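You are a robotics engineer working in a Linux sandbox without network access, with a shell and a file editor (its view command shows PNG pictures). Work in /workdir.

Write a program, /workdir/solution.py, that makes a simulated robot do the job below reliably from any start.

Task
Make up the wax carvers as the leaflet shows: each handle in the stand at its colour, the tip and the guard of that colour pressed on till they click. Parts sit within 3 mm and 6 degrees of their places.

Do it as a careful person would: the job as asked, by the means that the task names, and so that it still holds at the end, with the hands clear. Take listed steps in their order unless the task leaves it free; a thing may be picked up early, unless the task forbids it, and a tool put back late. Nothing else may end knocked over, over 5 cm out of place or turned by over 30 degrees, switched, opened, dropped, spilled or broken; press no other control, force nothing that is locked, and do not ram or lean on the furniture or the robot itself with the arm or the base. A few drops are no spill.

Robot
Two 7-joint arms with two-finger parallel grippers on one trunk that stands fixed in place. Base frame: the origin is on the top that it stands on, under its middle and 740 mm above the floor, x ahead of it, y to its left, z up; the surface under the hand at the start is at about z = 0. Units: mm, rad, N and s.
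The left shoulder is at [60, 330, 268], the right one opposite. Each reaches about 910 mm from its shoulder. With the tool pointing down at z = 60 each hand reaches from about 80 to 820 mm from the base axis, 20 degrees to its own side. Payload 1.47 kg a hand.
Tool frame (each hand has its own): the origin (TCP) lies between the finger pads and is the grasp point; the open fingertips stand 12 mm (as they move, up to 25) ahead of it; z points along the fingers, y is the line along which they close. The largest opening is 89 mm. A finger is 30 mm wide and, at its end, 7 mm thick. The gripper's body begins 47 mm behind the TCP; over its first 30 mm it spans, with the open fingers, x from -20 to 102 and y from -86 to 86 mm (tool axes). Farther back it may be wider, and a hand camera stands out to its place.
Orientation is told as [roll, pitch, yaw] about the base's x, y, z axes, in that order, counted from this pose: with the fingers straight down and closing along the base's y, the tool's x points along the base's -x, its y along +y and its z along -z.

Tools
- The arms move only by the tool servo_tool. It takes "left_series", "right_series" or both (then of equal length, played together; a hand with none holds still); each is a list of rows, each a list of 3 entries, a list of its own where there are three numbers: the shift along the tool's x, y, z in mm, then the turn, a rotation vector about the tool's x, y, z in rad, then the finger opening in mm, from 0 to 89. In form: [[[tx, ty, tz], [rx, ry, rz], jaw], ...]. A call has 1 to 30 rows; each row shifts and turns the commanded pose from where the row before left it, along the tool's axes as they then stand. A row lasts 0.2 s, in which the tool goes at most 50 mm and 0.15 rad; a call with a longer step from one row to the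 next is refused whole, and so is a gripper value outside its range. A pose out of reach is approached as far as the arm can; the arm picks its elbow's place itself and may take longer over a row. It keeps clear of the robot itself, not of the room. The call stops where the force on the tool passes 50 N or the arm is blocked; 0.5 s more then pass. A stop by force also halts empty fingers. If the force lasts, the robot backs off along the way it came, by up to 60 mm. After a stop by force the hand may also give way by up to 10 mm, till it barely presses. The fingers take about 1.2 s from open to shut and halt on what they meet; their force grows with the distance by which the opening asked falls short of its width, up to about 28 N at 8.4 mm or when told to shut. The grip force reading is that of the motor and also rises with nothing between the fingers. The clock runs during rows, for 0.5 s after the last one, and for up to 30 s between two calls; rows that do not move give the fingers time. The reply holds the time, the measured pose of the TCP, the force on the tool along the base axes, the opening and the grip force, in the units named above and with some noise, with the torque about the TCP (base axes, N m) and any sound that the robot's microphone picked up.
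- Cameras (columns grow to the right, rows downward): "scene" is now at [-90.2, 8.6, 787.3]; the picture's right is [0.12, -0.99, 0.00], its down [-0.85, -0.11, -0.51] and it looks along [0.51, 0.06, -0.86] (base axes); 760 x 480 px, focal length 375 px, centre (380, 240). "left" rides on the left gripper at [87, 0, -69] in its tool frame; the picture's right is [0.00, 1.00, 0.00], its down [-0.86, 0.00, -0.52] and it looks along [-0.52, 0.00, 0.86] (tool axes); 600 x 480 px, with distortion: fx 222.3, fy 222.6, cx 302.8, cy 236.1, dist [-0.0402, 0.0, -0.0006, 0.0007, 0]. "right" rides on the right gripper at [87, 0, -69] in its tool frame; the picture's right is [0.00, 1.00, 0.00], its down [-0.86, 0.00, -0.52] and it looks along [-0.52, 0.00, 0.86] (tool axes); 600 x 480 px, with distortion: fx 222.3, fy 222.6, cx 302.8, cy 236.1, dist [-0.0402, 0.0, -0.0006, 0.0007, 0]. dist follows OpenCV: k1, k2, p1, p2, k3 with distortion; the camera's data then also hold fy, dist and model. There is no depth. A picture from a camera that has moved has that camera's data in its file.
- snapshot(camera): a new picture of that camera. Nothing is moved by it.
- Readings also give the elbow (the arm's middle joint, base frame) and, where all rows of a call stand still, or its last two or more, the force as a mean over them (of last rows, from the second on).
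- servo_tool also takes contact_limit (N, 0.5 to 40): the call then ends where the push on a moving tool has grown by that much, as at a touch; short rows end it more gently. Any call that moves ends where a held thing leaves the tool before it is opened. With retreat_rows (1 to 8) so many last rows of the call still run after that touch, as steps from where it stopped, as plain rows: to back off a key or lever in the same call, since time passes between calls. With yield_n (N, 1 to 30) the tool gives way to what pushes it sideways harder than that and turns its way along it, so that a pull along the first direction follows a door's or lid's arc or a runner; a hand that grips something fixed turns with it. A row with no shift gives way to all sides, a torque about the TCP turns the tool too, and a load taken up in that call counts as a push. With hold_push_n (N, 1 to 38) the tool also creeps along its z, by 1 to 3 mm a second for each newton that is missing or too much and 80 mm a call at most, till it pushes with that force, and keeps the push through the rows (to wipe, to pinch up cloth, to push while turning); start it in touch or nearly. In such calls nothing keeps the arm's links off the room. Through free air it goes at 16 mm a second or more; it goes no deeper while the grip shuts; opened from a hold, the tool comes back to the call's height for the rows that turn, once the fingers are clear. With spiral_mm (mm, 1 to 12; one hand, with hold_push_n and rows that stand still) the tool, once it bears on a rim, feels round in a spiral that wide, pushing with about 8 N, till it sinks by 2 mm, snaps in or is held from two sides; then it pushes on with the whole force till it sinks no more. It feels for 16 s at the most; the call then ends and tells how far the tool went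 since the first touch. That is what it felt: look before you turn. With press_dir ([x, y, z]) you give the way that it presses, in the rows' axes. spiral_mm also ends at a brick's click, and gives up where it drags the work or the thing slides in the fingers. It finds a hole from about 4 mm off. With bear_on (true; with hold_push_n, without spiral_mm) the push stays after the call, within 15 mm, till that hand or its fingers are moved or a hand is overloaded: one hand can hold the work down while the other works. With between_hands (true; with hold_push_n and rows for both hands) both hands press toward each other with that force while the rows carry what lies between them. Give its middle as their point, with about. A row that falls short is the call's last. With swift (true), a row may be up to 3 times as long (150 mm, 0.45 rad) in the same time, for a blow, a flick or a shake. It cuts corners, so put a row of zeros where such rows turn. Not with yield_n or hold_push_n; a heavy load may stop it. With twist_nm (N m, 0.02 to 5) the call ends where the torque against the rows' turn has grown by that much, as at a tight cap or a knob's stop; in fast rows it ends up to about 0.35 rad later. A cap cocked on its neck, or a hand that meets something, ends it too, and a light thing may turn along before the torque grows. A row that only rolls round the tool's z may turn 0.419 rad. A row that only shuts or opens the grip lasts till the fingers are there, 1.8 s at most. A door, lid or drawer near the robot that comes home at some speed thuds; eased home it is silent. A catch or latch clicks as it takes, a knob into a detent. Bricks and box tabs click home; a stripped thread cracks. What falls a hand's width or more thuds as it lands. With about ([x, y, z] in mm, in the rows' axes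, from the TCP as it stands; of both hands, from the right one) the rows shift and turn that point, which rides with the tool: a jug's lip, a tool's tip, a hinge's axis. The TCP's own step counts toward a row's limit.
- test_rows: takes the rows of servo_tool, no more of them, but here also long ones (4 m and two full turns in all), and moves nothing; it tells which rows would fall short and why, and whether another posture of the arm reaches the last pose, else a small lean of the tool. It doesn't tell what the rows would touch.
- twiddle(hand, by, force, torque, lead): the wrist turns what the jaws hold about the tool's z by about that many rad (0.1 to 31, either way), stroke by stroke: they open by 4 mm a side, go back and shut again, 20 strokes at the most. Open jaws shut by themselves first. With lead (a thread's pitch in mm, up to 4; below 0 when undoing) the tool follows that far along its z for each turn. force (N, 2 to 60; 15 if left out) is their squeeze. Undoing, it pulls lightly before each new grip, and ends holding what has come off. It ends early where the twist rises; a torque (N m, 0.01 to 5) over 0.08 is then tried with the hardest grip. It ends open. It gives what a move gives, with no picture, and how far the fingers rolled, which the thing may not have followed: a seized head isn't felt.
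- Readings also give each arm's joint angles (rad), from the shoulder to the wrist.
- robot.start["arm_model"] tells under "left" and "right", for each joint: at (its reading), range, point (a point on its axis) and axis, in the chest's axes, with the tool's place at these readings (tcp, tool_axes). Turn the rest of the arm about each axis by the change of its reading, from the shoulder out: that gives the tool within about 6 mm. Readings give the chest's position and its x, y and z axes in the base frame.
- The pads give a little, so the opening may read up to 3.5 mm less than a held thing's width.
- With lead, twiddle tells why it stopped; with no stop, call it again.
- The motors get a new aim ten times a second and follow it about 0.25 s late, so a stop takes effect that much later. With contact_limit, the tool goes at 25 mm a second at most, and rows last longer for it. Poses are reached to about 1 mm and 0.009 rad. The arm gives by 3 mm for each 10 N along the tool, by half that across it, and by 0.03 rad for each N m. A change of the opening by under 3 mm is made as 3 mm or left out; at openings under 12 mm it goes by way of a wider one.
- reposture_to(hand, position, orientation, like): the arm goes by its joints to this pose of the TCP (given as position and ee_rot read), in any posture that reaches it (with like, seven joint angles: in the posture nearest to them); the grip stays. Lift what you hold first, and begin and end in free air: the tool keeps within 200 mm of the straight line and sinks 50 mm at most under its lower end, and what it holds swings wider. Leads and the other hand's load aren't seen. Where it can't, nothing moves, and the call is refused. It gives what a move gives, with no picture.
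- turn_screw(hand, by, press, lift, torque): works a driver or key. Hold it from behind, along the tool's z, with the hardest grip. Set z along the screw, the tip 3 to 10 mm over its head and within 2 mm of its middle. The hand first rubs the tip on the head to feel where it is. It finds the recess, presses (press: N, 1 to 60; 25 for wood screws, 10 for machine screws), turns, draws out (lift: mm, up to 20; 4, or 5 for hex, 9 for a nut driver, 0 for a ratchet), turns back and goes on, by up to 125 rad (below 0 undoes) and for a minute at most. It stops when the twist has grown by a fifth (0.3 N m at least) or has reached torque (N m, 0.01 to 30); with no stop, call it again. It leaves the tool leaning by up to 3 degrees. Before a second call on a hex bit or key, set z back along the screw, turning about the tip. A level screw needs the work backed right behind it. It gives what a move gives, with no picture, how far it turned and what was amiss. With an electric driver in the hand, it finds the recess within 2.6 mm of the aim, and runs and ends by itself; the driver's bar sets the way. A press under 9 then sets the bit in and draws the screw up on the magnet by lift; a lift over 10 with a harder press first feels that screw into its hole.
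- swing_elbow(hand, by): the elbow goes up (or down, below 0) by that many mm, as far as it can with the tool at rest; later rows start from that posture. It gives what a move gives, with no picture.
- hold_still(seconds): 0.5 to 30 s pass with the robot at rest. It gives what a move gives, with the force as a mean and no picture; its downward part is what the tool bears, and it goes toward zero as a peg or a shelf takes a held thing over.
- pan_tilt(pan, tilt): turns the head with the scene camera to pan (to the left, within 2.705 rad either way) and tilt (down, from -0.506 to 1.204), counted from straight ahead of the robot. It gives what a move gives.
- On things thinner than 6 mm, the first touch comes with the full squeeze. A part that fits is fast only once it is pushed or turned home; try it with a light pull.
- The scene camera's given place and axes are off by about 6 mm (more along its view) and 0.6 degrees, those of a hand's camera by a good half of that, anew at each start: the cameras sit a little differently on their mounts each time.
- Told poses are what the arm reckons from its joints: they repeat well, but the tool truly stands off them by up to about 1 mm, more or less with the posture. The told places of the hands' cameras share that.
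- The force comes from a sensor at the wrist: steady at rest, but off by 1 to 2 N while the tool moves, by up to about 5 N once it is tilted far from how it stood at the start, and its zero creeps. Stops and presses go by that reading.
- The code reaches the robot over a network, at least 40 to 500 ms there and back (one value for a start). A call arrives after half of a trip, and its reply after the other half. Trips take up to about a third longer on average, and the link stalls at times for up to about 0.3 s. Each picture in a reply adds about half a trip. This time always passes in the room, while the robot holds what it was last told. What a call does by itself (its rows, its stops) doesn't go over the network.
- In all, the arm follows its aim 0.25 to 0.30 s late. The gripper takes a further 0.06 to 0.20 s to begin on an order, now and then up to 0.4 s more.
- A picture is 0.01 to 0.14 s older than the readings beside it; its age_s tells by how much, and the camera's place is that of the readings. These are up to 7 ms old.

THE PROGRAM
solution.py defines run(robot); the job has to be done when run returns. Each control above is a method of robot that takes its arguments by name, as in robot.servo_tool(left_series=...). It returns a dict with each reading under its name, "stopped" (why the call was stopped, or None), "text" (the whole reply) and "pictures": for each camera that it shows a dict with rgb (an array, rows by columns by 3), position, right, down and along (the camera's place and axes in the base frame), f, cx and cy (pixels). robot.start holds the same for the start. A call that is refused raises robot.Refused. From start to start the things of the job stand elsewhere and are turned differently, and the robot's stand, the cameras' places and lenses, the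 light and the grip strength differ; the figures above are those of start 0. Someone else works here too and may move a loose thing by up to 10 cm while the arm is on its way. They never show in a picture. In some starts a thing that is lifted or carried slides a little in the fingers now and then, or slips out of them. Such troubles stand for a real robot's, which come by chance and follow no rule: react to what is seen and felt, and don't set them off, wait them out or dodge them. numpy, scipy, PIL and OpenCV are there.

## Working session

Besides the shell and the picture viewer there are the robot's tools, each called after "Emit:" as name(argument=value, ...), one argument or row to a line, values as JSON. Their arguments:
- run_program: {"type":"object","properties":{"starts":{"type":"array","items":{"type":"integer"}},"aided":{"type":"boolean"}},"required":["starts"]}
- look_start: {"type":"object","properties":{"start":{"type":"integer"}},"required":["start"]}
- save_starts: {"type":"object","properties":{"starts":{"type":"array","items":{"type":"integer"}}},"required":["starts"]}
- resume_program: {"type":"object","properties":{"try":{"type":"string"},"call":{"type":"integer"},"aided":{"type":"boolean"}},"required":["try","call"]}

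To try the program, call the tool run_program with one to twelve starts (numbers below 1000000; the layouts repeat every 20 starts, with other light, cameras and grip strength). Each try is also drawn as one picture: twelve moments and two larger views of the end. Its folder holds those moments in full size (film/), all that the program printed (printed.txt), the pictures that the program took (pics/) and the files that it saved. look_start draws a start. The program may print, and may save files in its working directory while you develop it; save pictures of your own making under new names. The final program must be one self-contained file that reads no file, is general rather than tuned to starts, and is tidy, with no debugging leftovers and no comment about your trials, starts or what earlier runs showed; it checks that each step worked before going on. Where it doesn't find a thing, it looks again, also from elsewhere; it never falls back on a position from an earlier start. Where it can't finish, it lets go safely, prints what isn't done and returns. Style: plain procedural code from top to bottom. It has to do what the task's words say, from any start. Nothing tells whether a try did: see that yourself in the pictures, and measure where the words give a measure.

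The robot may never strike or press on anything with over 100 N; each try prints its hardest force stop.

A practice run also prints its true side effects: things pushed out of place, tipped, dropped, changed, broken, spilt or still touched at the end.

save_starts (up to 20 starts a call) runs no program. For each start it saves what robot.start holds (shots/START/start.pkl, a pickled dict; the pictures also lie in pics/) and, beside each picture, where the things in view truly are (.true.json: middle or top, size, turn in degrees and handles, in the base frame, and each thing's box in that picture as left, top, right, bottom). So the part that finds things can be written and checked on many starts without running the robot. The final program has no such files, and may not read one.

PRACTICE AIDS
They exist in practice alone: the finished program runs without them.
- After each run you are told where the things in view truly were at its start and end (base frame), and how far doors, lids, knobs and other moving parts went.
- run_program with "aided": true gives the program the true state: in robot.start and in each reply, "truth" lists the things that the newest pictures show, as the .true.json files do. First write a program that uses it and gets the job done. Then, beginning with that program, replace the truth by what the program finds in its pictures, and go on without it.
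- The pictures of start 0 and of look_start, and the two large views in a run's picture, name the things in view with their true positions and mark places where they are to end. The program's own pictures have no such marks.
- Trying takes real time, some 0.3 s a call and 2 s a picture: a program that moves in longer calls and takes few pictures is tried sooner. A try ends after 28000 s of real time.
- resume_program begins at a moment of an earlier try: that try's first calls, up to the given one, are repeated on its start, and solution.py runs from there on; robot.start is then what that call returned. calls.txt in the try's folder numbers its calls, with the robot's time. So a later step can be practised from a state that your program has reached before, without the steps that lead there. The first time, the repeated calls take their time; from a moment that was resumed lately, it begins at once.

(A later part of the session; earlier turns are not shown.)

```bash
cd /workdir; cat src/85_work.py src/90_run.py; cat dev/trace.py
```

```text
# ---------------------------------------------------------------- handling the parts

def held_pose(part):
    position, axes = measured_pose(part["hand"])
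    return position + axes @ part["grip"][0], axes @ part["grip"][1]


def note_grip(part, hand, grip):
    part.update(hand=hand, grip=grip)
    arms[hand]["load"] = part_balls(dict(part, foot=grip[0], axis=grip[1]))


def note_release(part):
    """Notes that a part has left the hand, where the hand had it."""
    part["foot"], part["axis"] = held_pose(part)
    arms[part.pop("hand")]["load"] = NO_BALLS


def is_held(part):
    return "hand" in part and link["reply"][part["hand"] + "_width"] > WIDTH[part["kind"]] - 5


def check_held(part):
    if not is_held(part):
        raise RuntimeError("it slipped from the fingers")


def fit_held(part, views):
    """Measures how a held part sits between the pads, where it can only slide and turn along them."""
    check_held(part)
    position, axes = measured_pose(part["hand"])
    foot, axis = held_pose(part)
    pinch = foot + axis * ((position + 12 * axes[:, 2] - foot) @ axis)

    def fitted(guess, shift, tilt):
        return refine(guess, views, [shift * axes[:, 0], shift * axes[:, 2], 0.4 * axes[:, 1]], [tilt * axes[:, 1]], pinch)
    guess = dict(part, foot=foot, axis=axis)
    near, far = fitted(guess, 1.5, 0.03), fitted(fitted(guess, 6, 0.25), 1.5, 0.03)
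    fit = far if far["match"] > near["match"] + 0.02 else near
    note_grip(part, part["hand"], (axes.T @ (fit["foot"] - position), axes.T @ fit["axis"]))
    return fit


def steer(hand, pose, **options):
    """Glides so that the measured pose, not the commanded one, becomes the one given."""
    (aim, aim_axes), (position, axes) = arms[hand]["aim"], measured_pose(hand)
    return glide(hand, pose[0] + aim - position, pose[1] @ axes.T @ aim_axes, **options)


def pick_up(part, first):
    """Looks closely at a part, takes it and lifts it. Returns what can follow."""
    views = look_twice(middle_of(part), 160, first)
    if len(views) < 2:
        raise RuntimeError("no hand gets a close look at it")
    refresh(part, views)
    if "foot" not in part:
        raise RuntimeError("it is no longer where it was")
    plan = plan_pick(part)
    if plan is None:
        raise RuntimeError("there is no room to take it")
    _, hand, use, grip, jaw, toward = plan
    park(OTHER[hand])
    set_jaw(hand, jaw)
    pose = pose_for(grip, part["foot"], part["axis"], toward)
    if not travel(hand, [drawn_back(pose), pose]):
        raise RuntimeError("there is no clear way to it")
    fit = refine(part, [snap(hand)], [1.5 * X, 1.5 * Y], [] if is_end_on(grip) else [0.03 * Z])
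    if fit["match"] < 0.7 * LEAST_MATCH:
        forget(part)
        raise RuntimeError("it is no longer where it was")
    part.update(fit)
    pose = pose_for(grip, part["foot"], part["axis"], toward)
    steer(hand, drawn_back(pose, 50))
    if not steer(hand, drawn_back(pose, 8), contact_limit=7):
        steer(hand, pose, step=2.5, contact_limit=6)
    short = np.linalg.norm(measured_pose(hand)[0] - pose[0])
    if short > 3.5:
        raise RuntimeError("the fingers met something on the way to it")
    width = set_jaw(hand, 0)
    if abs(width + 1 - (63 if jaw > 63 else WIDTH[part["kind"]])) > 3.5:
        set_jaw(hand, jaw)
        raise RuntimeError("the fingers didn't get hold of it")
    note_grip(part, hand, (grip[0] + Z * ((pose[0] - measured_pose(hand)[0]) @ pose[1][:, 2]), grip[1]))
    glide(hand, arms[hand]["aim"][0] + 25 * Z, step=8)
    glide(hand, arms[hand]["aim"][0] + 45 * Z)
    check_held(part)
    return use


def set_down(part):
    """Puts a held part down on a free piece of the table, in reach of both hands."""
    hand, (foot, axis) = part["hand"], part["grip"]
    middle = foot + axis * SHAPES[part["kind"]][-1][1] / 2
    places = level_grid((340, 0), (200, 420), 0, 20).reshape(-1, 3)
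    room = np.minimum(gap_to_solids(specks(places + 4 * Z), [solid for solid in solids() if solid is not world["solids"]["table"]]),
                      gap_to_balls(specks(places), np.vstack([NO_BALLS, *map(part_balls, resting_parts())])))
    reach = np.array([np.linalg.norm((places - arms[each]["points"][0])[:, :2], axis=1) for each in HANDS]).min(0)
    cost = np.maximum(75 - room, 0) + np.maximum(270 - reach, 0) / 3 + np.linalg.norm(places - arms[hand]["aim"][0], axis=1) / 25
    balls = np.vstack([finger_balls(link["reply"][hand + "_width"]), part_balls(dict(part, foot=foot, axis=axis))])
    for place in places[np.argsort(cost)][:25]:
        for swing in (0, 0.8, -0.8):
            toward = heading(outward(hand, place) + swing)
            axes = pose_for(part["grip"], place, Z, toward)[1] if is_end_on(part["grip"]) else pose_for(part["grip"], place, toward, Z)[1]
            axes = axes if axes[:, 0] @ toward > -0.3 else turn(np.pi * Z) @ axes
            position = (place - axes @ middle) * [1, 1, 0] - (balls[:, :3] @ axes[2] - balls[:, 3]).min() * Z
            pose = (position, axes)
            if thing_gap(placed(PALM, *pose)) > 8 and travel(hand, [raised(pose, 60), pose]):
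                steer(hand, raised(pose, 14))
                steer(hand, raised(pose, -2), step=2, contact_limit=3)
                note_release(part)
                set_jaw(hand, min(link["reply"][hand + "_width"] + 12, 89))
                glide(hand, drawn_back(arms[hand]["aim"], 60)[0], step=20)
                return
    raise RuntimeError("there is no room to put it down")


def hand_over(part):
    """Holds a part out, and the other hand takes it end on. Returns False if it sits so in the fingers that this can't be done."""
    giver, taker = part["hand"], OTHER[part["hand"]]
    for _ in range(3):
        park(taker)
        meeting = plan_meeting(giver, part, part["grip"])
        if meeting is None:
            return False
        angles, grip, jaw, toward = meeting
        if not go_to_posture(giver, angles):
            raise RuntimeError("there is no clear way to the other hand")
        check_held(part)
        set_jaw(taker, jaw)
        planned = pose_for(grip, *held_pose(part), toward)
        if not go_to_posture(taker, plan_posture(taker, [drawn_back(planned), planned], other=bulk(giver, posture(giver)))):
            raise RuntimeError("the other hand has no clear way to it")
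        fit_held(part, [snap(giver), snap(taker)])
        pose = pose_for(grip, *held_pose(part), toward)
        if np.linalg.norm(turn_between(planned[1], pose[1])) < 0.25:
            break
    else:
        return False
    holding = placed(finger_balls(WIDTH[part["kind"]]), *measured_pose(giver))
    shy = next((shy for shy in range(13) if gap_to_balls(placed(finger_balls(jaw), *drawn_back(pose, shy)), holding) > 1), None)
    if shy is None or part["kind"] == "tip" and shy > 3:
        return False
    pose = drawn_back(pose, shy)
    steer(taker, drawn_back(pose, 48))
    steer(taker, pose, contact_limit=6)
    if np.linalg.norm(measured_pose(taker)[0] - pose[0]) > 6 or abs(set_jaw(taker, 0) + 1 - WIDTH[part["kind"]]) > 3.5:
        set_jaw(taker, jaw)
        glide(taker, drawn_back(pose)[0])
        raise RuntimeError("the other hand didn't get hold of it")
    foot, axis = held_pose(part)
    position, axes = measured_pose(taker)
    arms[giver]["load"] = NO_BALLS
    note_grip(part, taker, (axes.T @ (foot - position) * [1, 0, 1], unit(axes.T @ axis * [1, 0, 1])))
    set_jaw(giver, WIDTH[part["kind"]] + 16)
    glide(giver, drawn_back(arms[giver]["aim"], 50)[0], step=20)
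    check_held(part)
    return True


def press(hand, force, direction, rows=8, **options):
    """Pushes with a force for a while, along a direction in the tool's axes."""
    command("servo_tool", **{hand + "_series": [[[0, 0, 0], [0, 0, 0], arms[hand]["jaw"]]] * rows},
            hold_push_n=force, press_dir=np.asarray(direction).tolist(), **options)
    arms[hand]["aim"] = measured_pose(hand)


def line_of(part, views):
    """The line along which a part goes home, as its point at table height and its axis. A handle leans a little in its hole."""
    hole = hole_of(part["hand"], part)
    if part["kind"] == "handle":
        return hole, Z
    bottom = hole + SEAT["handle"] * Z
    handle = world["parts"]["handle", part["colour"]]
    fit = refine(dict(handle, foot=bottom, axis=Z), views, [X, Y], [0.02 * X, 0.02 * Y], bottom + 20 * Z)
    if fit["match"] < 0.5 * LEAST_MATCH:
        raise RuntimeError("its handle isn't to be seen in the stand")
    axis = unit(fit["foot"] + 97 * fit["axis"] - bottom)
    return bottom - SEAT["handle"] * axis, axis


def lower_in(part, at):
    """Lowers a lined up part by touch and presses it home. Returns whether it got in; at(z) is the tool's pose with its foot at z."""
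    hand, kind = part["hand"], part["kind"]
    inside = {"handle": 13, "tip": 102, "guard": 99}[kind]

    def depth():
        return held_pose(part)[0][2]
    steer(hand, at(RIM[kind] + 5), step=8)
    if not steer(hand, at(RIM[kind] - 5), step=1.5, contact_limit=5) and kind != "tip":
        steer(hand, at(inside), step=3, contact_limit=5)
    if depth() > inside + 2.5:
        press(hand, 10, -part["grip"][1], 5, spiral_mm=3 if kind == "tip" else 5)
    check_held(part)
    if depth() > inside + 2.5:
        return False
    for force in () if kind == "handle" else (18, 28, 38) if kind == "tip" else (18, 25):
        if not link["clicked"]:
            press(hand, force, -part["grip"][1])
    return True


def press_on_top(hand, part, toward):
    """Presses a guard home with the tips of the shut fingers, for it slides between the pads under a hard push."""
    top = part["foot"] * [1, 1, 0] + (SEAT["guard"] + 63 + 25) * Z
    axes = frame(toward, -Z)
    if plan_posture(hand, [(top + 30 * Z, axes), (top, axes)]) is None:
        axes = arms[hand]["aim"][1]
        top = top - 25 * Z - 25 * axes[:, 2] - 12 * np.sign(axes[2, 0]) * -axes[:, 0]
    set_jaw(hand, 0)
    if not travel(hand, [(top + 30 * Z, axes), (top, axes)]):
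        return
    steer(hand, (top - 3 * Z, axes), step=3, contact_limit=5)
    for force in (30, 38):
        if not link["clicked"]:
            press(hand, force, -axes[2])
    glide(hand, arms[hand]["aim"][0] + 40 * Z)


def set_in(part):
    """Brings a part that is held end on over its place, lines it up under both hands' cameras, sets it in and lets go."""
    hand, watcher, kind = part["hand"], OTHER[part["hand"]], part["kind"]
    toward = plan_setting(hand, part, part["grip"])
    if toward is None:
        return False
    hole, above = hole_of(hand, part), RIM[kind] + 22
    poses = [pose_for(part["grip"], hole + z * Z, Z, toward) for z in (above, SEAT[kind])]
    if not travel(hand, poses):
        park(watcher)
        if not travel(hand, poses):
            raise RuntimeError("there is no clear way to the stand")
    check_held(part)
    watching = watch(watcher, [hole + (above + 6) * Z, hole + (above if kind == "handle" else 98) * Z], toward) is not None
    link["clicked"] = False
    for _ in range(4):
        views = [snap(hand)] + [snap(watcher)] * watching
        fit_held(part, views)
        if not is_end_on(part["grip"]):
            return False
        base, axis = line_of(part, views)

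        def at(z):
            return pose_for(part["grip"], base + z * axis, axis, toward)
        far = np.linalg.norm(at(above)[0] - measured_pose(hand)[0]) > 7
        steer(hand, at(above), step=10)
        if not far and lower_in(part, at):
            break
        steer(hand, at(above), step=10)
    else:
        raise RuntimeError("it doesn't go in")
    note_release(part)
    set_jaw(hand, OPENINGS[kind][0])
    glide(hand, arms[hand]["aim"][0] + 65 * Z, step=15)
    if kind == "guard" and not link["clicked"]:
        press_on_top(hand, part, toward)
    views = [snap(hand)] + [snap(watcher)] * watching
    part.update(foot=base + SEAT[kind] * axis, axis=axis)
    fit = refine(part, views, [1.5 * X, 1.5 * Y, 3 * Z], [0.02 * X, 0.02 * Y])
    if fit["match"] < 0.7 * LEAST_MATCH:
        forget(part)
        raise RuntimeError("it isn't to be seen in its place")
    part["home"] = link["clicked"] or kind == "handle" and fit["foot"][2] < SEAT[kind] + 4
    if not part["home"]:
        part.update(fit)
        raise RuntimeError("it hasn't gone all the way home")
    return True


# ---------------------------------------------------------------- the job

MOST_TRIES = 7


def name_of(part):
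    return f"the {part['colour']} {part['kind']}"


def recover():
    """After a setback: notes what has left the fingers, and draws each hand back from whatever it is close to."""
    command("hold_still", seconds=1.0)
    for part in world["parts"].values():
        if "hand" in part and not is_held(part):
            note_release(part)
            forget(part)
    for hand in sorted(HANDS, key=lambda hand: len(arms[hand]["load"])):
        pose, other = arms[hand]["aim"], OTHER[hand]
        balls = hand_balls(hand, pose)
        if not len(arms[hand]["load"]) and arms[hand]["jaw"] < 30:
            set_jaw(hand, max(link["reply"][hand + "_width"] + 6, 22))
        if min(thing_gap(balls), gap_to_balls(balls, hand_balls(other, arms[other]["aim"]))) < 20:
            glide(hand, (raised(pose, 60) if len(arms[hand]["load"]) else drawn_back(pose, 60))[0], contact_limit=15)


def next_part(kind):
    """The part of a kind to take on next, and the hand for it: one that is held, else the least tried and then the easiest."""
    under = {"tip": "handle", "guard": "tip"}.get(kind)
    waiting = [part for part in world["parts"].values() if part["kind"] == kind and not part["home"] and part["tries"] < MOST_TRIES
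               and (under is None or world["parts"][under, part["colour"]]["home"])]
    for part in waiting:
        if "hand" in part:
            return part, part["hand"]
    if any("foot" not in part for part in waiting):
        look_for_lost()
    plans = []
    for part in sorted(waiting, key=lambda part: part["tries"]):
        plan = plan_pick(part) if "foot" in part else None
        plans.append((plan[0] + 3 * part["tries"], part, plan[1]) if plan else (100 + part["tries"], part, None))
        if plans[-1][0] < 4:
            break
    return min(plans, key=lambda plan: plan[0], default=(0, None, None))[1:]


def take_on(part, hand):
    """One try at bringing a part from where it is to its place. A part that can't go on as it is held is put down instead."""
    if "hand" in part:
        use = "move" if part["tries"] % 3 == 0 else "set" if is_end_on(part["grip"]) else "move" if abs(part["grip"][1][1]) > 0.5 else "pass"
    elif "foot" in part:
        use = pick_up(part, hand)
    else:
        raise RuntimeError("it is nowhere to be seen")
    if use == "move" or use == "pass" and not hand_over(part) or not set_in(part):
        park(OTHER[part["hand"]])
        set_down(part)


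def fit_all(kind):
    while True:
        part, hand = next_part(kind)
        if part is None:
            return
        part["tries"] += 1
        try:
            take_on(part, hand)
        except (RuntimeError, link["robot"].Refused) as trouble:
            print(f"setback with {name_of(part)}: {trouble}")
            recover()
            if "hand" in part and part["tries"] >= MOST_TRIES:
                set_down(part)


def inspect():
    """Looks at the finished stand; a part that isn't seen in its place counts as not done."""
    views = look_twice(world["stand"]["middle"] + 60 * Z, 240)
    for part in world["parts"].values():
        covered = part["kind"] == "tip" and world["parts"]["guard", part["colour"]]["home"]
        if part["home"] and not covered and len(views) == 2 and refine(part, views, [2 * X, 2 * Y, Z], [0.02 * X, 0.02 * Y])["match"] < 0.4 * LEAST_MATCH:
            forget(part)


def leave():
    """Puts down what is still held and takes both hands clear."""
    for step in [recover] + [lambda part=part: "hand" in part and set_down(part) for part in world["parts"].values()] + [lambda hand=hand: park(hand) for hand in HANDS * 2]:
        try:
            step()
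        except (RuntimeError, link["robot"].Refused) as trouble:
            print(f"while clearing away: {trouble}")


def run(robot):
    link.update(robot=robot, reply=robot.start, clicked=False)
    world.update(parts={(kind, colour): {"kind": kind, "colour": colour, "home": False, "tries": 0} for kind in SHAPES for colour in COLOURS},
                 boards={}, solids={"table": np.array([[0, 0, 1, 0.0]])}, casts={}, mounts={})
    for hand in HANDS:
        read_arm_model(hand)
        arms[hand].update(aim=measured_pose(hand), jaw=89.0)
    try:
        survey()
        for _ in range(2):
            for kind in SHAPES:
                fit_all(kind)
            inspect()
            if all(part["home"] for part in world["parts"].values()):
                break
    except (RuntimeError, robot.Refused) as trouble:
        print(f"had to stop: {trouble}")
    leave()
    left = [name_of(part) for part in world["parts"].values() if not part["home"]]
    print("not done: " + ", ".join(left) if left else "all five carvers are made up")


# ================================================================ development trace (not part of the final program)
import pickle, time, traceback
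np.set_printoptions(precision=1, suppress=True, linewidth=220)
_NAMES = dict(red='ball', brown='needle', yellow='loop', blue='hook', purple='spoon')
_LOG = open('log.txt', 'w'); _KEEP = []; _TRUTH = []
def _say(*a):
    print(f"[{link['reply']['clock']:.0f}]", *a, file=_LOG, flush=True)
_command = command
def command(name, **a):
    try:
        r = _command(name, **a)
    except link['robot'].Refused as e:
        _say('   REFUSED', name, a.get('hand'), np.array(a.get('like', [0])).round(2).tolist(), 'from', posture(a['hand']).round(2).tolist() if 'hand' in a else '', str(e)[:90]); raise
    if name == 'snapshot':
        _TRUTH[:] = r.get('truth', []); link['pic'] = (a['camera'], r['pictures'][a['camera']])
    else:
        h = a.get('hand') or ('left' if 'left_series' in a else 'right')
        extra = [l[:170] for l in r['text'].split('\n') if l.strip() and not any(k in l for k in ('joint', 'elbow:', 'chest', 'head pan', 'ee_rot', '_position', '_ft_', '_width', '_grip_force', 'clock', 'mean force'))]
        if extra or 'hold_push_n' in a:
            _say('   ', name[:5], h, {k: v for k, v in a.items() if k in ('contact_limit', 'hold_push_n', 'spiral_mm')}, np.array(r[h + '_position']), 'F', np.array(r[h + '_ft_force']), 'w', r[h + '_width'], ' | '.join(extra))
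    return r
_develop = develop
def develop(camera, picture):
    return dict(_develop(camera, picture), raw=picture, truth=list(_TRUTH))
def _err(p, views):
    L = dict(handle=97, tip=50 if p['colour'] == 'red' else 54, guard=63)[p['kind']]; c = p['foot'] + p['axis'] * L / 2
    T = [t for v in views for t in v['truth'] if t['name'] == dict(handle=_NAMES[p['colour']] + ' carver handle', tip=_NAMES[p['colour']] + ' tip', guard='tip guard')[p['kind']]]
    if not T: return ''
    t = min(T, key=lambda t: np.linalg.norm(c - t['centre']))
    return f"err {c - t['centre']} tilt {np.degrees(np.arccos(np.clip(p['axis'][2], -1, 1))):.1f}/{t['tilt']}"
def _keep(tag, part, views):
    _KEEP.append(dict(tag=tag, part=dict(part), clock=link['reply']['clock'], reply={k: v for k, v in link['reply'].items() if k not in ('pictures', 'truth')},
                      holes={h: arms[h].get('holes') for h in HANDS}, views=[dict(cam=v['camera'], pic=dict(v['raw'], rgb=cv2.imencode('.png', v['raw']['rgb'])[1]), truth=v['truth']) for v in views]))
def _wrap(name, before=None, after=None):
    f = globals()[name]
    def g(*a, **k):
        if before: before(*a, **k)
        try:
            r = f(*a, **k)
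        except RuntimeError as e:
            _say('  !!', name, e); raise
        if after: after(r, *a, **k)
        return r
    globals()[name] = g
def _g(grip): return f"foot {grip[0]} pitch {np.degrees(np.arctan2(grip[1][0], -grip[1][2])):.1f}"
_wrap('take_on', lambda p, h: _say('==', name_of(p), 'try', p['tries'], h))
_wrap('refresh', lambda p, v: _keep('refresh', p, v), lambda r, p, v: _say(' refresh', *((p['foot'], p['axis'].round(2).tolist(), round(p['match'], 2), _err(p, v)) if 'foot' in p else ['lost'])))
_wrap('pick_up', None, lambda r, p, f: _say(' picked', p['hand'], r, _g(p['grip']), 'w', link['reply'][p['hand'] + '_width']))
_wrap('fit_held', lambda p, v: (_keep('held', p, v), link.update(was=p['grip'])), lambda r, p, v: _say(' held', p['hand'], _g(link['was']), '->', _g(p['grip']), round(r['match'], 2), _err(r, v)))
_wrap('line_of', None, lambda r, p, v: p['kind'] != 'handle' and _say(' line top off', (r[0] + 107 * r[1] - hole_of(p['hand'], p))[:2], _err(dict(p, kind='handle', foot=r[0] + 10 * r[1], axis=r[1]), v)))
_wrap('lower_in', None, lambda r, p, at: _say(' lowered', r, 'foot', held_pose(p)[0] - hole_of(p['hand'], p), 'click', link['clicked']))
_wrap('hand_over', None, lambda r, p: _say(' handed', r, measured_pose(p['hand'])[0]))
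_wrap('set_down', None, lambda r, p: _say(' set down', p['foot']))
_wrap('press_on_top', None, lambda r, *a: _say(' pressed on top', link['clicked']))
_wrap('set_in', None, lambda r, p: _say(' set in', r))
_wrap('watch', None, lambda r, h, pl, b: _say(' watch', h, None if r is None else r['position'] - np.mean(pl, axis=0)))
_wrap('look_for_lost', lambda: lost_parts() and _say(' LOST', [name_of(p) for p in lost_parts()]))
_wrap('survey', None, lambda r: _say('surveyed', world['stand']['middle'], {k: round(b['match'], 2) for k, b in world['boards'].items()}, [round(p.get('match', 0), 2) for p in world['parts'].values()]))
_run = run
def run(robot):
    t0 = time.process_time()
    try:
        _run(robot)
    finally:
        _say('cpu', time.process_time() - t0)
        pickle.dump(dict(keep=_KEEP, start=robot.start, world=world), open('data.pkl', 'wb'))
```

```bash
cd /workdir; cut -c1-230 runs/016_start0/log.txt | head -230
```

```text
[62] surveyed [244.9   0.6  44. ] {'guard board': np.float32(0.52), 'tip block': np.float32(0.48), 'handle rest': np.float32(0.24)} [np.float32(0.48), np.float32(0.43), np.float32(0.51), np.float32(0.49), np.float32(0.44), np.floa
[62] == the red handle try 1 right
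[88]    REFUSED reposture_to right [1.38, 0.65, -0.01, 1.46, -0.18, 1.22, -0.67] from [-0.09, -0.55, -0.0, 1.75, -0.0, 1.9, 0.0] it found no way there; nothing moved
[88]    REFUSED reposture_to right [1.38, 0.65, -0.01, 1.46, -0.18, 1.22, -0.67] from [-0.09, -0.55, -0.0, 1.75, -0.0, 1.9, 0.0] it found no way there; nothing moved
[90]    REFUSED reposture_to right [1.38, 0.65, -0.01, 1.46, -0.18, 1.22, -0.67] from [0.53, 0.05, 0.11, 1.6, -0.09, 1.57, -0.34] it found no way there; nothing moved
[90]    REFUSED reposture_to right [1.38, 0.65, -0.01, 1.46, -0.18, 1.22, -0.67] from [0.53, 0.05, 0.11, 1.6, -0.09, 1.57, -0.34] it found no way there; nothing moved
[96]  refresh [163.8 248.6  23. ] [0.97, -0.22, 0.0] 0.53 err [ 0.1 -0.3  0. ] tilt 90.0/90
[110]  picked right pass foot [-43.    0.   15.3] pitch 90.0 w 12.8
[119]  held right foot [-43.    0.   15.3] pitch 90.0 -> foot [-44.   -0.3  15.6] pitch 88.9 0.32 err [ 0.8 -0.6  0.9] tilt 44.1/45
[126]  handed True [340.3  28.5 179.1]
[135]  watch right [   2.8 -157.    72.5]
[135]  held left foot [-0.5  0.  87.1] pitch 0.0 -> foot [-0.8 -0.2 86.5] pitch 1.9 0.35 err [2.2 0.4 0.8] tilt 1.6/0
[142]     servo left {'contact_limit': 5} [242.8  -0.2 110.3] F [ 1.2 -0.4 -0.6] w 12.8 stopped in row 7 (left hand): the force on the tool changed by as much as was asked; the commanded pose now lies on the row's line, as far alo
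[145]     servo left {'hold_push_n': 10, 'spiral_mm': 5} [244.2  -1.   97.6] F [0.  0.4 0.6] w 12.8 the left tool went since the first touch: [0.9, -0.5, -9.2] | stopped in row 5 (left hand): it sank and bears again, or is held fr
[145]  lowered True foot [ 1.2  0.9 11.1] click False
[148]  set in True
[148] == the brown handle try 1 right
[159]  refresh [172.8 284.2  23. ] [0.97, -0.22, 0.0] 0.49 err [0.  0.3 1. ] tilt 90.0/90
[172]  picked right pass foot [-43.    0.   14.8] pitch 90.0 w 12.8
[179]  held right foot [-43.    0.   14.8] pitch 90.0 -> foot [-44.   -0.2  13.7] pitch 91.2 0.31 err [ 0.8 -0.5  0. ] tilt 46.3/45
[187]  handed True [340.2  29.6 179.4]
[195]  watch right [  18.6 -155.4   72.4]
[195]  held left foot [-0.5  0.  87.7] pitch 0.3 -> foot [-1.6 -0.  86.5] pitch 2.4 0.36 err [ 1.3 -0.7  0.4] tilt 2.2/0
[202]     servo left {'contact_limit': 5} [243.1  95.6 105.5] F [ 0.1  0.6 -0.3] w 12.8 stopped in row 9 (left hand): the force on the tool changed by as much as was asked; the commanded pose now lies on the row's line, as far alo
[220]     servo left {'hold_push_n': 10, 'spiral_mm': 5} [243.2  96.5  96.3] F [14.9  2.1  3.6] w 12.8 the left tool went since the first touch: [-0.6, 1.2, -1.1]
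[220]  lowered True foot [ 1.  -1.5  9.9] click False
[223]  set in True
[223] == the yellow handle try 1 right
[234]  refresh [274.2 298.9  23. ] [-0.98, 0.21, -0.0] 0.51 err [-1.3 -0.1  1. ] tilt 90.0/90
[250]  picked left pass foot [43.2  0.  -7.5] pitch -125.0 w 12.8
[256]  held left foot [43.2  0.  -7.5] pitch -125.0 -> foot [43.5  1.1 -7.9] pitch -124.8 0.29 err [ 1.5 -0.9  1. ] tilt 62.2/118
[265]  handed True [341.  -37.4 169.6]
[275]  watch left [ 18.1 143.4  99.8]
[275]  held right foot [-1.2  0.  89.4] pitch 0.3 -> foot [-3.1  0.1 86.5] pitch 1.6 0.33 err [0.3 0.8 5.5] tilt 1.2/180
[281]     servo right {'contact_limit': 5} [246.2 -94.4 123.1] F [-0.5  0.1 -0.5] w 12.8 stopped in row 3 (right hand): the force on the tool changed by as much as was asked; the commanded pose now lies on the row's line, as far a
[288]     servo right {'hold_push_n': 10, 'spiral_mm': 5} [247.3 -95.9 101.2] F [-0.4  0.   0.5] w 12.8 the right tool went since the first touch: [0.9, -1.9, -20.2] | stopped in row 5 (right hand): it sank and bears again, or is 
[288]  lowered True foot [ 2.5  0.4 14.6] click False
[291]  set in True
[291] == the blue handle try 1 right
[301]  refresh [187.9 354.7  23. ] [0.98, -0.21, 0.0] 0.56 err [-0.7  0.4  1. ] tilt 90.0/90
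[313]  picked right pass foot [-43.    0.   14.5] pitch 90.0 w 12.5
[321]  held right foot [-43.    0.   14.5] pitch 90.0 -> foot [-44.9   0.1  15.6] pitch 90.7 0.37 err [ 1.1  0.4 -1. ] tilt 45.7/46
[328]  handed True [339.8  30.2 176.7]
[338]  watch right [ -58.5 -178.7   87.7]
[338]  held left foot [ 0.2 -0.  87. ] pitch 0.1 -> foot [-0.3 -0.2 85.7] pitch 2.1 0.34 err [1.4 0.1 1.3] tilt 1.9/0
[345]     servo left {'contact_limit': 5} [242.8 -48.4  99.9] F [ 0.9  0.  -1. ] w 12.8 stopped in row 9 (left hand): the force on the tool changed by as much as was asked; the commanded pose now lies on the row's line, as far alo
[345]  lowered True foot [ 0.4 -0.1 14.3] click False
[348]  set in True
[348] == the purple handle try 1 left
[357]  refresh [196.1 389.3  23. ] [0.98, -0.21, 0.0] 0.55 err [-0.4  0.3  1. ] tilt 90.0/90
[369]  picked left pass foot [-34.4   0.   37.8] pitch 70.0 w 12.8
[375]  held left foot [-34.4   0.   37.8] pitch 70.0 -> foot [-35.4   0.1  36.7] pitch 70.1 0.4 err [-0.2  1.7  1.4] tilt 22.8/23
[383]  handed True [339.6 -17.2 188.3]
[391]  watch left [-58.9 182.   88. ]
[391]  held right foot [34.9  0.  80.1] pitch -24.9 -> foot [34.3  0.  80.6] pitch -23.6 0.33 err [-1.1  0.4  0.1] tilt 1.2/0
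[396]     servo right {'contact_limit': 5} [245.2  48.4 131.4] F [-0.3  0.2 -0.5] w 12.8 stopped in row 6 (right hand): the force on the tool changed by as much as was asked; the commanded pose now lies on the row's line, as far a
[415]     servo right {'hold_push_n': 10, 'spiral_mm': 5} [245.7  48.6  97.5] F [-5.9  2.4  9.4] w 12.8 the right tool went since the first touch: [0.1, -0.8, -0.4]
[415]  lowered True foot [0.2 0.4 9.9] click False
[418]  set in True
[418] == the red tip try 1 right
[428]  refresh [ 292.  -164.8    9. ] [0.0, 0.0, 1.0] 0.57 err [0.  0.2 0. ] tilt 0.0/0
[441]  picked right set foot [ 0.   0.  37.8] pitch 0.0 w 9.6
[444]  watch left None
[444]  held right foot [ 0.   0.  37.8] pitch 0.0 -> foot [-1.4  0.4 39.1] pitch 1.5 0.47 err [-0.9  0.8 -0.7] tilt 1.5/0
[444]  line top off [1.6 0.1] err [ 0.7  0.6 -0.5] tilt 0.9/0
[457]     servo right {'contact_limit': 5} [248.    1.5 144.8] F [-0.4  0.2 -0.1] w 9.6 stopped in row 7 (right hand): the force on the tool changed by as much as was asked; the commanded pose now lies on the row's line, as far al
[466]     servo right {'hold_push_n': 10, 'spiral_mm': 3} [252.    1.7 133.4] F [-0.5 -0.4 -0.6] w 9.6 the right tool went since the first touch: [3.9, -0.5, -11.3] | stopped in row 5 (right hand): it sank and bears again, or is h
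[468]     servo right {'hold_push_n': 18} [254.1   4.3 132.4] F [-2.2 -4.  16.9] w 9.6 
[470]     servo right {'hold_push_n': 28} [254.3   4.4 132.2] F [-4.9 -8.9 27.8] w 9.6 
[473]     servo right {'hold_push_n': 38} [254.4   4.5 131.9] F [ -5.4 -13.   38. ] w 9.6 
[473]  lowered True foot [ 8.6  3.4 92.8] click False
[477]   !! set_in it isn't to be seen in its place
[477]   !! take_on it isn't to be seen in its place
[481]  LOST ['the red tip']
[488] == the brown tip try 1 right
[497]  refresh [ 287.9 -244.9    9. ] [0.0, 0.0, 1.0] 0.6 err [-0.1  0.1  0. ] tilt 0.0/0
[510]  picked right set foot [ 0.   0.  37.8] pitch 0.0 w 9.6
[513]     repos right {} [251.3  89.5 169.4] F [-1.1  0.4 -0.7] w 0.0 heard: thud | stopped (right hand): the held thing left the tool; the commanded pose is now the measured one
[513]   !! set_in the right arm was stopped (right hand): the held thing left the tool; the commanded pose is now the measured one
[513]   !! take_on the right arm was stopped (right hand): the held thing left the tool; the commanded pose is now the measured one
[516]  LOST ['the brown tip']
[522] == the yellow tip try 1 right
[530]  refresh [ 289.5 -205.     9. ] [0.0, 0.0, 1.0] 0.48 err [-0.5 -0.   0. ] tilt 0.0/0
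[542]  picked right set foot [ 0.   0.  37.6] pitch 0.0 w 9.6
[556]  watch left [-167.7   21.2  185.3]
[556]  held right foot [ 0.   0.  37.6] pitch 0.0 -> foot [-0.6 -0.1 37.9] pitch 0.3 0.46 err [-1.5  1.  -0.3] tilt 0.2/1
[556]  line top off [-1.5  0.2] err [-0.6 -0.3 -0.5] tilt 0.9/180
[562]     servo right {'contact_limit': 5} [244.  -94.3 144.7] F [-0.3  0.3  0. ] w 9.6 stopped in row 8 (right hand): the force on the tool changed by as much as was asked; the commanded pose now lies on the row's line, as far al
[579]     servo right {'hold_push_n': 10, 'spiral_mm': 3} [244.1 -96.5 144.6] F [-0.3  1.7  7.9] w 9.6 the right tool went since the first touch: [0.2, -2.7, 0.0]
[579]  lowered False foot [ -0.8  -0.8 106.7] click False
[580]  held right foot [-0.6 -0.1 37.9] pitch 0.3 -> foot [-0.9 -0.2 38.1] pitch 0.4 0.42 err [-1.   0.4 -0.6] tilt 0.6/1
[580]  line top off [-0.9 -0.9] err [-0.2  0.1 -0.5] tilt 0.8/180
[585]     servo right {'contact_limit': 5} [245.  -96.3 144.5] F [-0.3  0.7  0.3] w 9.6 stopped in row 7 (right hand): the force on the tool changed by as much as was asked; the commanded pose now lies on the row's line, as far al
[602]     servo right {'hold_push_n': 10, 'spiral_mm': 3} [245.9 -97.4 144.6] F [-0.3  0.5  8.3] w 9.6 the right tool went since the first touch: [-0.4, -2.6, 0.0]
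[602]  lowered False foot [  0.6  -1.2 106.5] click False
[604]  held right foot [-0.9 -0.2 38.1] pitch 0.4 -> foot [-0.7 -0.3 37.7] pitch 0.7 0.43 err [-1.   0.9 -0.1] tilt 0.2/1
[604]  line top off [-0.1 -0.9] err [ 0.2  0.2 -0.5] tilt 0.5/180
[609]     servo right {'contact_limit': 5} [245.5 -97.  144.6] F [-0.6  0.3  0.1] w 9.6 stopped in row 8 (right hand): the force on the tool changed by as much as was asked; the commanded pose now lies on the row's line, as far al
[626]     servo right {'hold_push_n': 10, 'spiral_mm': 3} [249.3 -95.5 144.5] F [-1.9  1.   7.1] w 9.6 the right tool went since the first touch: [2.7, -0.1, -0.1]
[626]  lowered False foot [  3.8   0.8 106.8] click False
[627]  held right foot [-0.7 -0.3 37.7] pitch 0.7 -> foot [-1.1 -0.4 37.8] pitch 1.2 0.42 err [-1.1  0.1 -0.1] tilt 0.5/1
[627]  line top off [1.5 0.2] err [-0.   0.7 -0.5] tilt 0.9/178
[632]     servo right {'contact_limit': 5} [247.5 -94.6 144.5] F [-0.1  0.4  0.4] w 9.6 stopped in row 7 (right hand): the force on the tool changed by as much as was asked; the commanded pose now lies on the row's line, as far al
[649]     servo right {'hold_push_n': 10, 'spiral_mm': 3} [247.4 -96.  144.4] F [0.1 0.8 7.3] w 9.6 the right tool went since the first touch: [-0.3, -2.0, -0.1]
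[649]  lowered False foot [  1.5  -0.  106.6] click False
[651]   !! set_in it doesn't go in
[651]   !! take_on it doesn't go in
[655] == the yellow tip try 2 right
[665]  watch left [-224.3  -32.5  107.5]
[665]  held right foot [-1.1 -0.4 37.8] pitch 1.2 -> foot [-1.4  0.  37.9] pitch 0.7 0.34 err [-2.  1.  0.] tilt 0.5/1
[665]  line top off [-0.2 -1. ] err [ 0.1  0.1 -0.5] tilt 0.6/179
[670]     servo right {'contact_limit': 5} [246.2 -96.7 144.4] F [-0.4  0.9  0.7] w 9.6 stopped in row 7 (right hand): the force on the tool changed by as much as was asked; the commanded pose now lies on the row's line, as far al
[688]     servo right {'hold_push_n': 10, 'spiral_mm': 3} [250.  -95.1 144.3] F [-1.3  1.2  7.1] w 9.6 the right tool went since the first touch: [2.5, 0.3, -0.1]
[688]  lowered False foot [  3.9   0.8 106.3] click False
[689]  held right foot [-1.4  0.  37.9] pitch 0.7 -> foot [-0.  -0.2 37.2] pitch -0.4 0.33 err [-1.1  0.8  0.6] tilt 1.2/0
[689]  line top off [ 1.4 -1. ] err [ 0.9  0.1 -0.5] tilt 1.0/179
[694]     servo right {'contact_limit': 5} [247.5 -96.5 144.2] F [-0.2  0.7  0.8] w 9.6 stopped in row 7 (right hand): the force on the tool changed by as much as was asked; the commanded pose now lies on the row's line, as far al
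[711]     servo right {'hold_push_n': 10, 'spiral_mm': 3} [248.9 -98.1 144.3] F [-0.2  1.5  6.8] w 9.6 the right tool went since the first touch: [-0.1, -2.7, -0.1]
[711]  lowered False foot [  2.8  -2.  107.1] click False
[712]  held right foot [-0.  -0.2 37.2] pitch -0.4 -> foot [-0.6 -0.1 37.9] pitch -1.1 0.34 err [-1.9  0.6 -0.4] tilt 0.3/2
[712]  line top off [ 0.5 -1.6] err [ 0.5 -0.2 -0.5] tilt 1.0/179
[717]     servo right {'contact_limit': 5} [248.  -97.4 144.2] F [0.  0.2 0.1] w 9.6 stopped in row 7 (right hand): the force on the tool changed by as much as was asked; the commanded pose now lies on the row's line, as far along
[734]     servo right {'hold_push_n': 10, 'spiral_mm': 3} [251.8 -96.1 144.4] F [-1.5  1.5  7.3] w 9.6 the right tool went since the first touch: [2.7, 0.0, -0.1]
[734]  lowered False foot [  5.    0.1 106.5] click False
[736]  held right foot [-0.6 -0.1 37.9] pitch -1.1 -> foot [-0.1  0.3 37.7] pitch -1.1 0.43 err [-1.6  0.1  0.1] tilt 0.8/2
[736]  line top off [ 0.9 -0.2] err [ 0.7  0.5 -0.5] tilt 0.5/179
[741]     servo right {'contact_limit': 5} [247.7 -94.6 144.4] F [-0.2  0.4  0.5] w 9.6 stopped in row 7 (right hand): the force on the tool changed by as much as was asked; the commanded pose now lies on the row's line, as far al
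[758]     servo right {'hold_push_n': 10, 'spiral_mm': 3} [248.5 -97.1 144.2] F [0.2 0.8 7. ] w 9.6 the right tool went since the first touch: [0.1, -2.5, -0.1]
[758]  lowered False foot [  2.3  -1.8 106.5] click False
[759]   !! set_in it doesn't go in
[759]   !! take_on it doesn't go in
[764] == the yellow tip try 3 right
[764]   !! take_on the left arm has no clear way up
[767] == the yellow tip try 4 right
[770]  watch left [-148.3   56.8   74.9]
[770]  held right foot [-0.1  0.3 37.7] pitch -1.1 -> foot [-0.5  0.2 37.7] pitch -2.3 0.3 err [-2.7  0.5 -0.5] tilt 1.0/2
[770]  line top off [ 0.  -0.7] err [-0.8  0.3 -0.5] tilt 0.4/178
[775]     servo right {'contact_limit': 5} [247.6 -96.1 144.2] F [-0.4  1.1  0.3] w 9.6 stopped in row 7 (right hand): the force on the tool changed by as much as was asked; the commanded pose now lies on the row's line, as far al
[793]     servo right {'hold_push_n': 10, 'spiral_mm': 3} [250.7 -94.7 144.3] F [-2.5  0.6  6.1] w 9.6 the right tool went since the first touch: [2.1, -0.4, -0.1]
[793]  lowered False foot [  3.5   0.9 106.6] click False
[794]  held right foot [-0.5  0.2 37.7] pitch -2.3 -> foot [-0.1  0.2 38.2] pitch -1.7 0.34 err [-1.6  0.1 -0.6] tilt 0.6/3
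[794]  line top off [-0.8 -0.3] err [-0.2  0.4 -0.5] tilt 0.5/179
[799]     servo right {'contact_limit': 5} [245.3 -95.6 144.3] F [-0.7  0.7  0.3] w 9.6 stopped in row 7 (right hand): the force on the tool changed by as much as was asked; the commanded pose now lies on the row's line, as far al
[816]     servo right {'hold_push_n': 10, 'spiral_mm': 3} [246.2 -97.  144.5] F [-0.2  2.1  6.7] w 9.6 the right tool went since the first touch: [-0.4, -2.9, 0.0]
[816]  lowered False foot [  0.2  -1.4 106.4] click False
[817]  held right foot [-0.1  0.2 38.2] pitch -1.7 -> foot [-1.2  0.3 38.5] pitch -1.8 0.33 err [-2.7 -0.1 -0.8] tilt 0.7/2
[817]  line top off [-1.1 -0.7] err [-0.3  0.2 -0.5] tilt 0.8/179
[822]     servo right {'contact_limit': 5} [246.3 -95.3 144.3] F [-0.3  1.   0.4] w 9.6 stopped in row 7 (right hand): the force on the tool changed by as much as was asked; the commanded pose now lies on the row's line, as far al
[840]     servo right {'hold_push_n': 10, 'spiral_mm': 3} [247.6 -97.5 144.1] F [-0.4  1.5  6.3] w 9.6 the right tool went since the first touch: [0.1, -2.9, 0.0]
[840]  lowered False foot [  0.4  -1.9 105.6] click False
[841]  held right foot [-1.2  0.3 38.5] pitch -1.8 -> foot [-2.  -0.1 35.9] pitch 9.9 0.32 err [2.  0.6 1.1] tilt 10.9/2
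[841]  line top off [-0.2 -1.9] err [ 0.1  0.7 -0.5] tilt 1.1/178
[846]     servo right {'contact_limit': 5} [241.  -97.6 143.7] F [-0.8  0.6  0.6] w 9.6 stopped in row 7 (right hand): the force on the tool changed by as much as was asked; the commanded pose now lies on the row's line, as far al
[863]     servo right {'hold_push_n': 10, 'spiral_mm': 3} [244.7 -95.9 143.8] F [-2.8  0.7  6.6] w 9.6 the right tool went since the first touch: [2.8, 0.5, 0.0]
[863]  lowered False foot [  3.6   0.4 108.1] click False
[864]   !! set_in it doesn't go in
[864]   !! take_on it doesn't go in
[869] == the yellow tip try 5 right
[870]  watch left None
[870]  held right foot [-2.  -0.1 35.9] pitch 9.9 -> foot [-11.9   0.5  38. ] pitch 40.6 0.5 err [ 6.2  0.3 -7. ] tilt 30.7/9
[870]  line top off [-0.2  0.2] err [ 0.1  0.7 -0.5] tilt 0.2/179
[875]     servo right {} [233.2 -94.8 165.6] F [-0.7  1.   0. ] w 9.6 right hand out of reach, approached as far as the arm can: row 4 (row 4: the arm would meet the other arm; short by 1.0 mm and 0.052 rad)
[876]     servo right {} [233.1 -94.8 165.5] F [-0.4  0.9  0.1] w 9.6 right hand out of reach, approached as far as the arm can: row 1 (row 1: the arm would meet the other arm; short by 2.0 mm and 0.07 rad)
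[876]  held right foot [-11.9   0.5  38. ] pitch 40.6 -> foot [-12.9   0.2  22. ] pitch 67.4 0.52 err [10.4  0.   5. ] tilt 35.5/31
[876]  set in False
[876]   !! take_on the left arm has no clear way up
[885] == the yellow tip try 6 right
[885]   !! take_on the left arm has no clear way up
[888] == the yellow tip try 7 right
[888]   !! hand_over the left arm has no clear way up
[888]   !! take_on the left arm has no clear way up
[897]     servo right {'contact_limit': 3} [355.3  -4.5  36. ] F [-0.5  0.   0.1] w 9.6 stopped in row 5 (right hand): the force on the tool changed by as much as was asked; the commanded pose now lies on the row's line, as far al
[899]  set down [341.8 -19.6  20.5]
[899] == the blue tip try 1 right
[909]  refresh [ 286.1 -285.3    9. ] [0.0, 0.0, 1.0] 0.63 err [ 0.1 -0.3  0. ] tilt 0.0/0
[922]  picked right set foot [ 0.   0.  36.8] pitch 0.0 w 9.9
[941]  watch left [-168.2   13.2  185.5]
[941]  held right foot [ 0.   0.  36.8] pitch 0.0 -> foot [-1.1  0.1 38.7] pitch -0.6 0.37 err [-1.6 -0.2 -1.7] tilt 0.5/1
[941]  line top off [ 1.3 -0.7] err [ 0.7  0.3 -0.5] tilt 0.9/0
[946]     servo right {'contact_limit': 5} [248.7 -48.  144. ] F [-0.4  0.5  0.3] w 9.9 stopped in row 7 (right hand): the force on the tool changed by as much as was asked; the commanded pose now lies on the row's line, as far al
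[956]     servo right {'hold_push_n': 10, 'spiral_mm': 3} [251.7 -49.  132.8] F [-0.4  0.7  0. ] w 9.9 the right tool went since the first touch: [2.7, -2.3, -11.4] | stopped in row 5 (right hand): it sank and bears again, or is h
[958]     servo right {'hold_push_n': 18} [253.9 -47.7 132.2] F [-1.4 -5.5 19.2] w 9.9 
[960]     servo right {'hold_push_n': 28} [254.  -47.6 132.1] F [-4.8 -9.7 28.9] w 9.9 
[963]     servo right {'hold_push_n': 38} [254.  -47.6 131.9] F [ -5.2 -13.7  37.4] w 9.9 
[963]  lowered True foot [ 6.9  0.5 93.3] click False
[966]   !! set_in it isn't to be seen in its place
[966]   !! take_on it isn't to be seen in its place
[969]  LOST ['the blue tip']
[978] == the purple tip try 1 right
[984]  refresh [ 283.5 -325.1    9. ] [0.0, 0.0, 1.0] 0.57 err [ 0.5 -0.1  0. ] tilt 0.0/0
[997]  picked right set foot [ 0.   0.  37.7] pitch 0.0 w 9.9
[1015]  watch left [-205.4   -9.4  143. ]
[1015]  held right foot [ 0.   0.  37.7] pitch 0.0 -> foot [ 0.   0.4 37.8] pitch -0.3 0.3 err [-0.1  0.4 -0. ] tilt 0.1/0
[1015]  line top off [ 1.1 -0.7] err [ 0.3  0.2 -0.5] tilt 0.8/0
[1023]     servo right {'hold_push_n': 18} [247.1  51.5 132.8] F [-2.1 -3.5 18.2] w 9.9 heard: snap
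[1023]  lowered True foot [ 1.7  3.  95. ] click True
[1026]  set in True
[1026] == the blue tip try 2 right
[1041]  refresh [401.4 -21.7   5. ] [-0.98, 0.19, 0.0] 0.68 err [-0.1  0.6  0. ] tilt 90.0/90
[1058]  picked right pass foot [-1.   0.  20.7] pitch 90.0 w 9.6
[1064]  held right foot [-1.   0.  20.7] pitch 90.0 -> foot [-0.9 -0.5 20. ] pitch 90.3 0.6 err [-0.3 -0.8  1. ] tilt 50.4/50
[1072]  handed True [336.4  -3.4 148.2]
[1083]  watch right [  32.1 -153.6   72.4]
[1083]  held left foot [-17.7   0.   37.4] pitch 24.9 -> foot [-23.4   0.2  48.3] pitch 10.0 0.3 err [ -7.3  -0.3 -13.3] tilt 14.9/0
[1083]  line top off [ 0.1 -0.4] err [ 0.1 -0.5 -0.5] tilt 0.3/0
[1086]  held left foot [-23.4   0.2  48.3] pitch 10.0 -> foot [-22.7   0.2  48.3] pitch 10.1 0.32 err [-10.   -0.5 -10.2] tilt 0.4/15
[1086]  line top off [ 1.4 -0.5] err [ 0.8 -0.5 -0.5] tilt 0.9/0
[1094]     servo left {'hold_push_n': 18} [262.  -48.3 131. ] F [2.  1.2 1.7] w 9.6 
[1096]     servo left {'hold_push_n': 28} [264.2 -48.3  98.7] F [6.4 0.8 2.8] w 9.6 
[1098]     servo left {'hold_push_n': 38} [264.8 -49.   71.1] F [ 1.  16.5 39.5] w 9.6 
[1098]  lowered True foot [ 5.1 -0.9 19.8] click False
[1101]   !! set_in it isn't to be seen in its place
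[1101]   !! take_on it isn't to be seen in its place
[1108]  LOST ['the blue tip']
[1119] == the red tip try 2 right
[1126]  refresh [440.   55.7   5. ] [-0.68, 0.74, 0.0] 0.69 err [0.1 1.1 0. ] tilt 90.0/90
[1140]  picked right pass foot [-1.   0.  21.1] pitch 90.0 w 9.6
[1147]  held right foot [-1.   0.  21.1] pitch 90.0 -> foot [ 0.4  0.2 19.7] pitch 87.5 0.6 err [ 0.1 -0.9  1.7] tilt 48.0/51
[1155]  handed True [339.4  -3.3 151.3]
[1166]  watch right [ -38.7 -152.    73.1]
[1166]  held left foot [-17.6   0.   38.2] pitch 25.1 -> foot [-17.8  -0.2  39.3] pitch 25.3 0.3 err [ 0.7  0.1 -0.8] tilt 0.4/2
[1166]  line top off [ 0.9 -1. ] err [ 0.5 -0.7 -0.5] tilt 0.8/0
[1173]     servo left {'hold_push_n': 18} [246.6  -3.2 138.3] F [-1.3  4.3 17.4] w 9.6 heard: snap
[1173]  lowered True foot [ 2.1 -2.6 95.2] click True
[1177]  set in True
[1177] == the blue tip try 3 right
[1188]  refresh [285.9 -46.   51.9] [-1.0, -0.08, 0.0] 0.59 err [-16.   -0.1   4.9] tilt 90.0/116
[1200]  picked right pass foot [ 1.   0.  20.6] pitch -90.0 w 9.6
[1208]  held right foot [ 1.   0.  20.6] pitch -90.0 -> foot [-1.6 -0.  21.5] pitch -90.8 0.51 err [-8.2 10.4 15.7] tilt 51.0/152
[1216]  handed True [340.3   0.7 147.7]
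```

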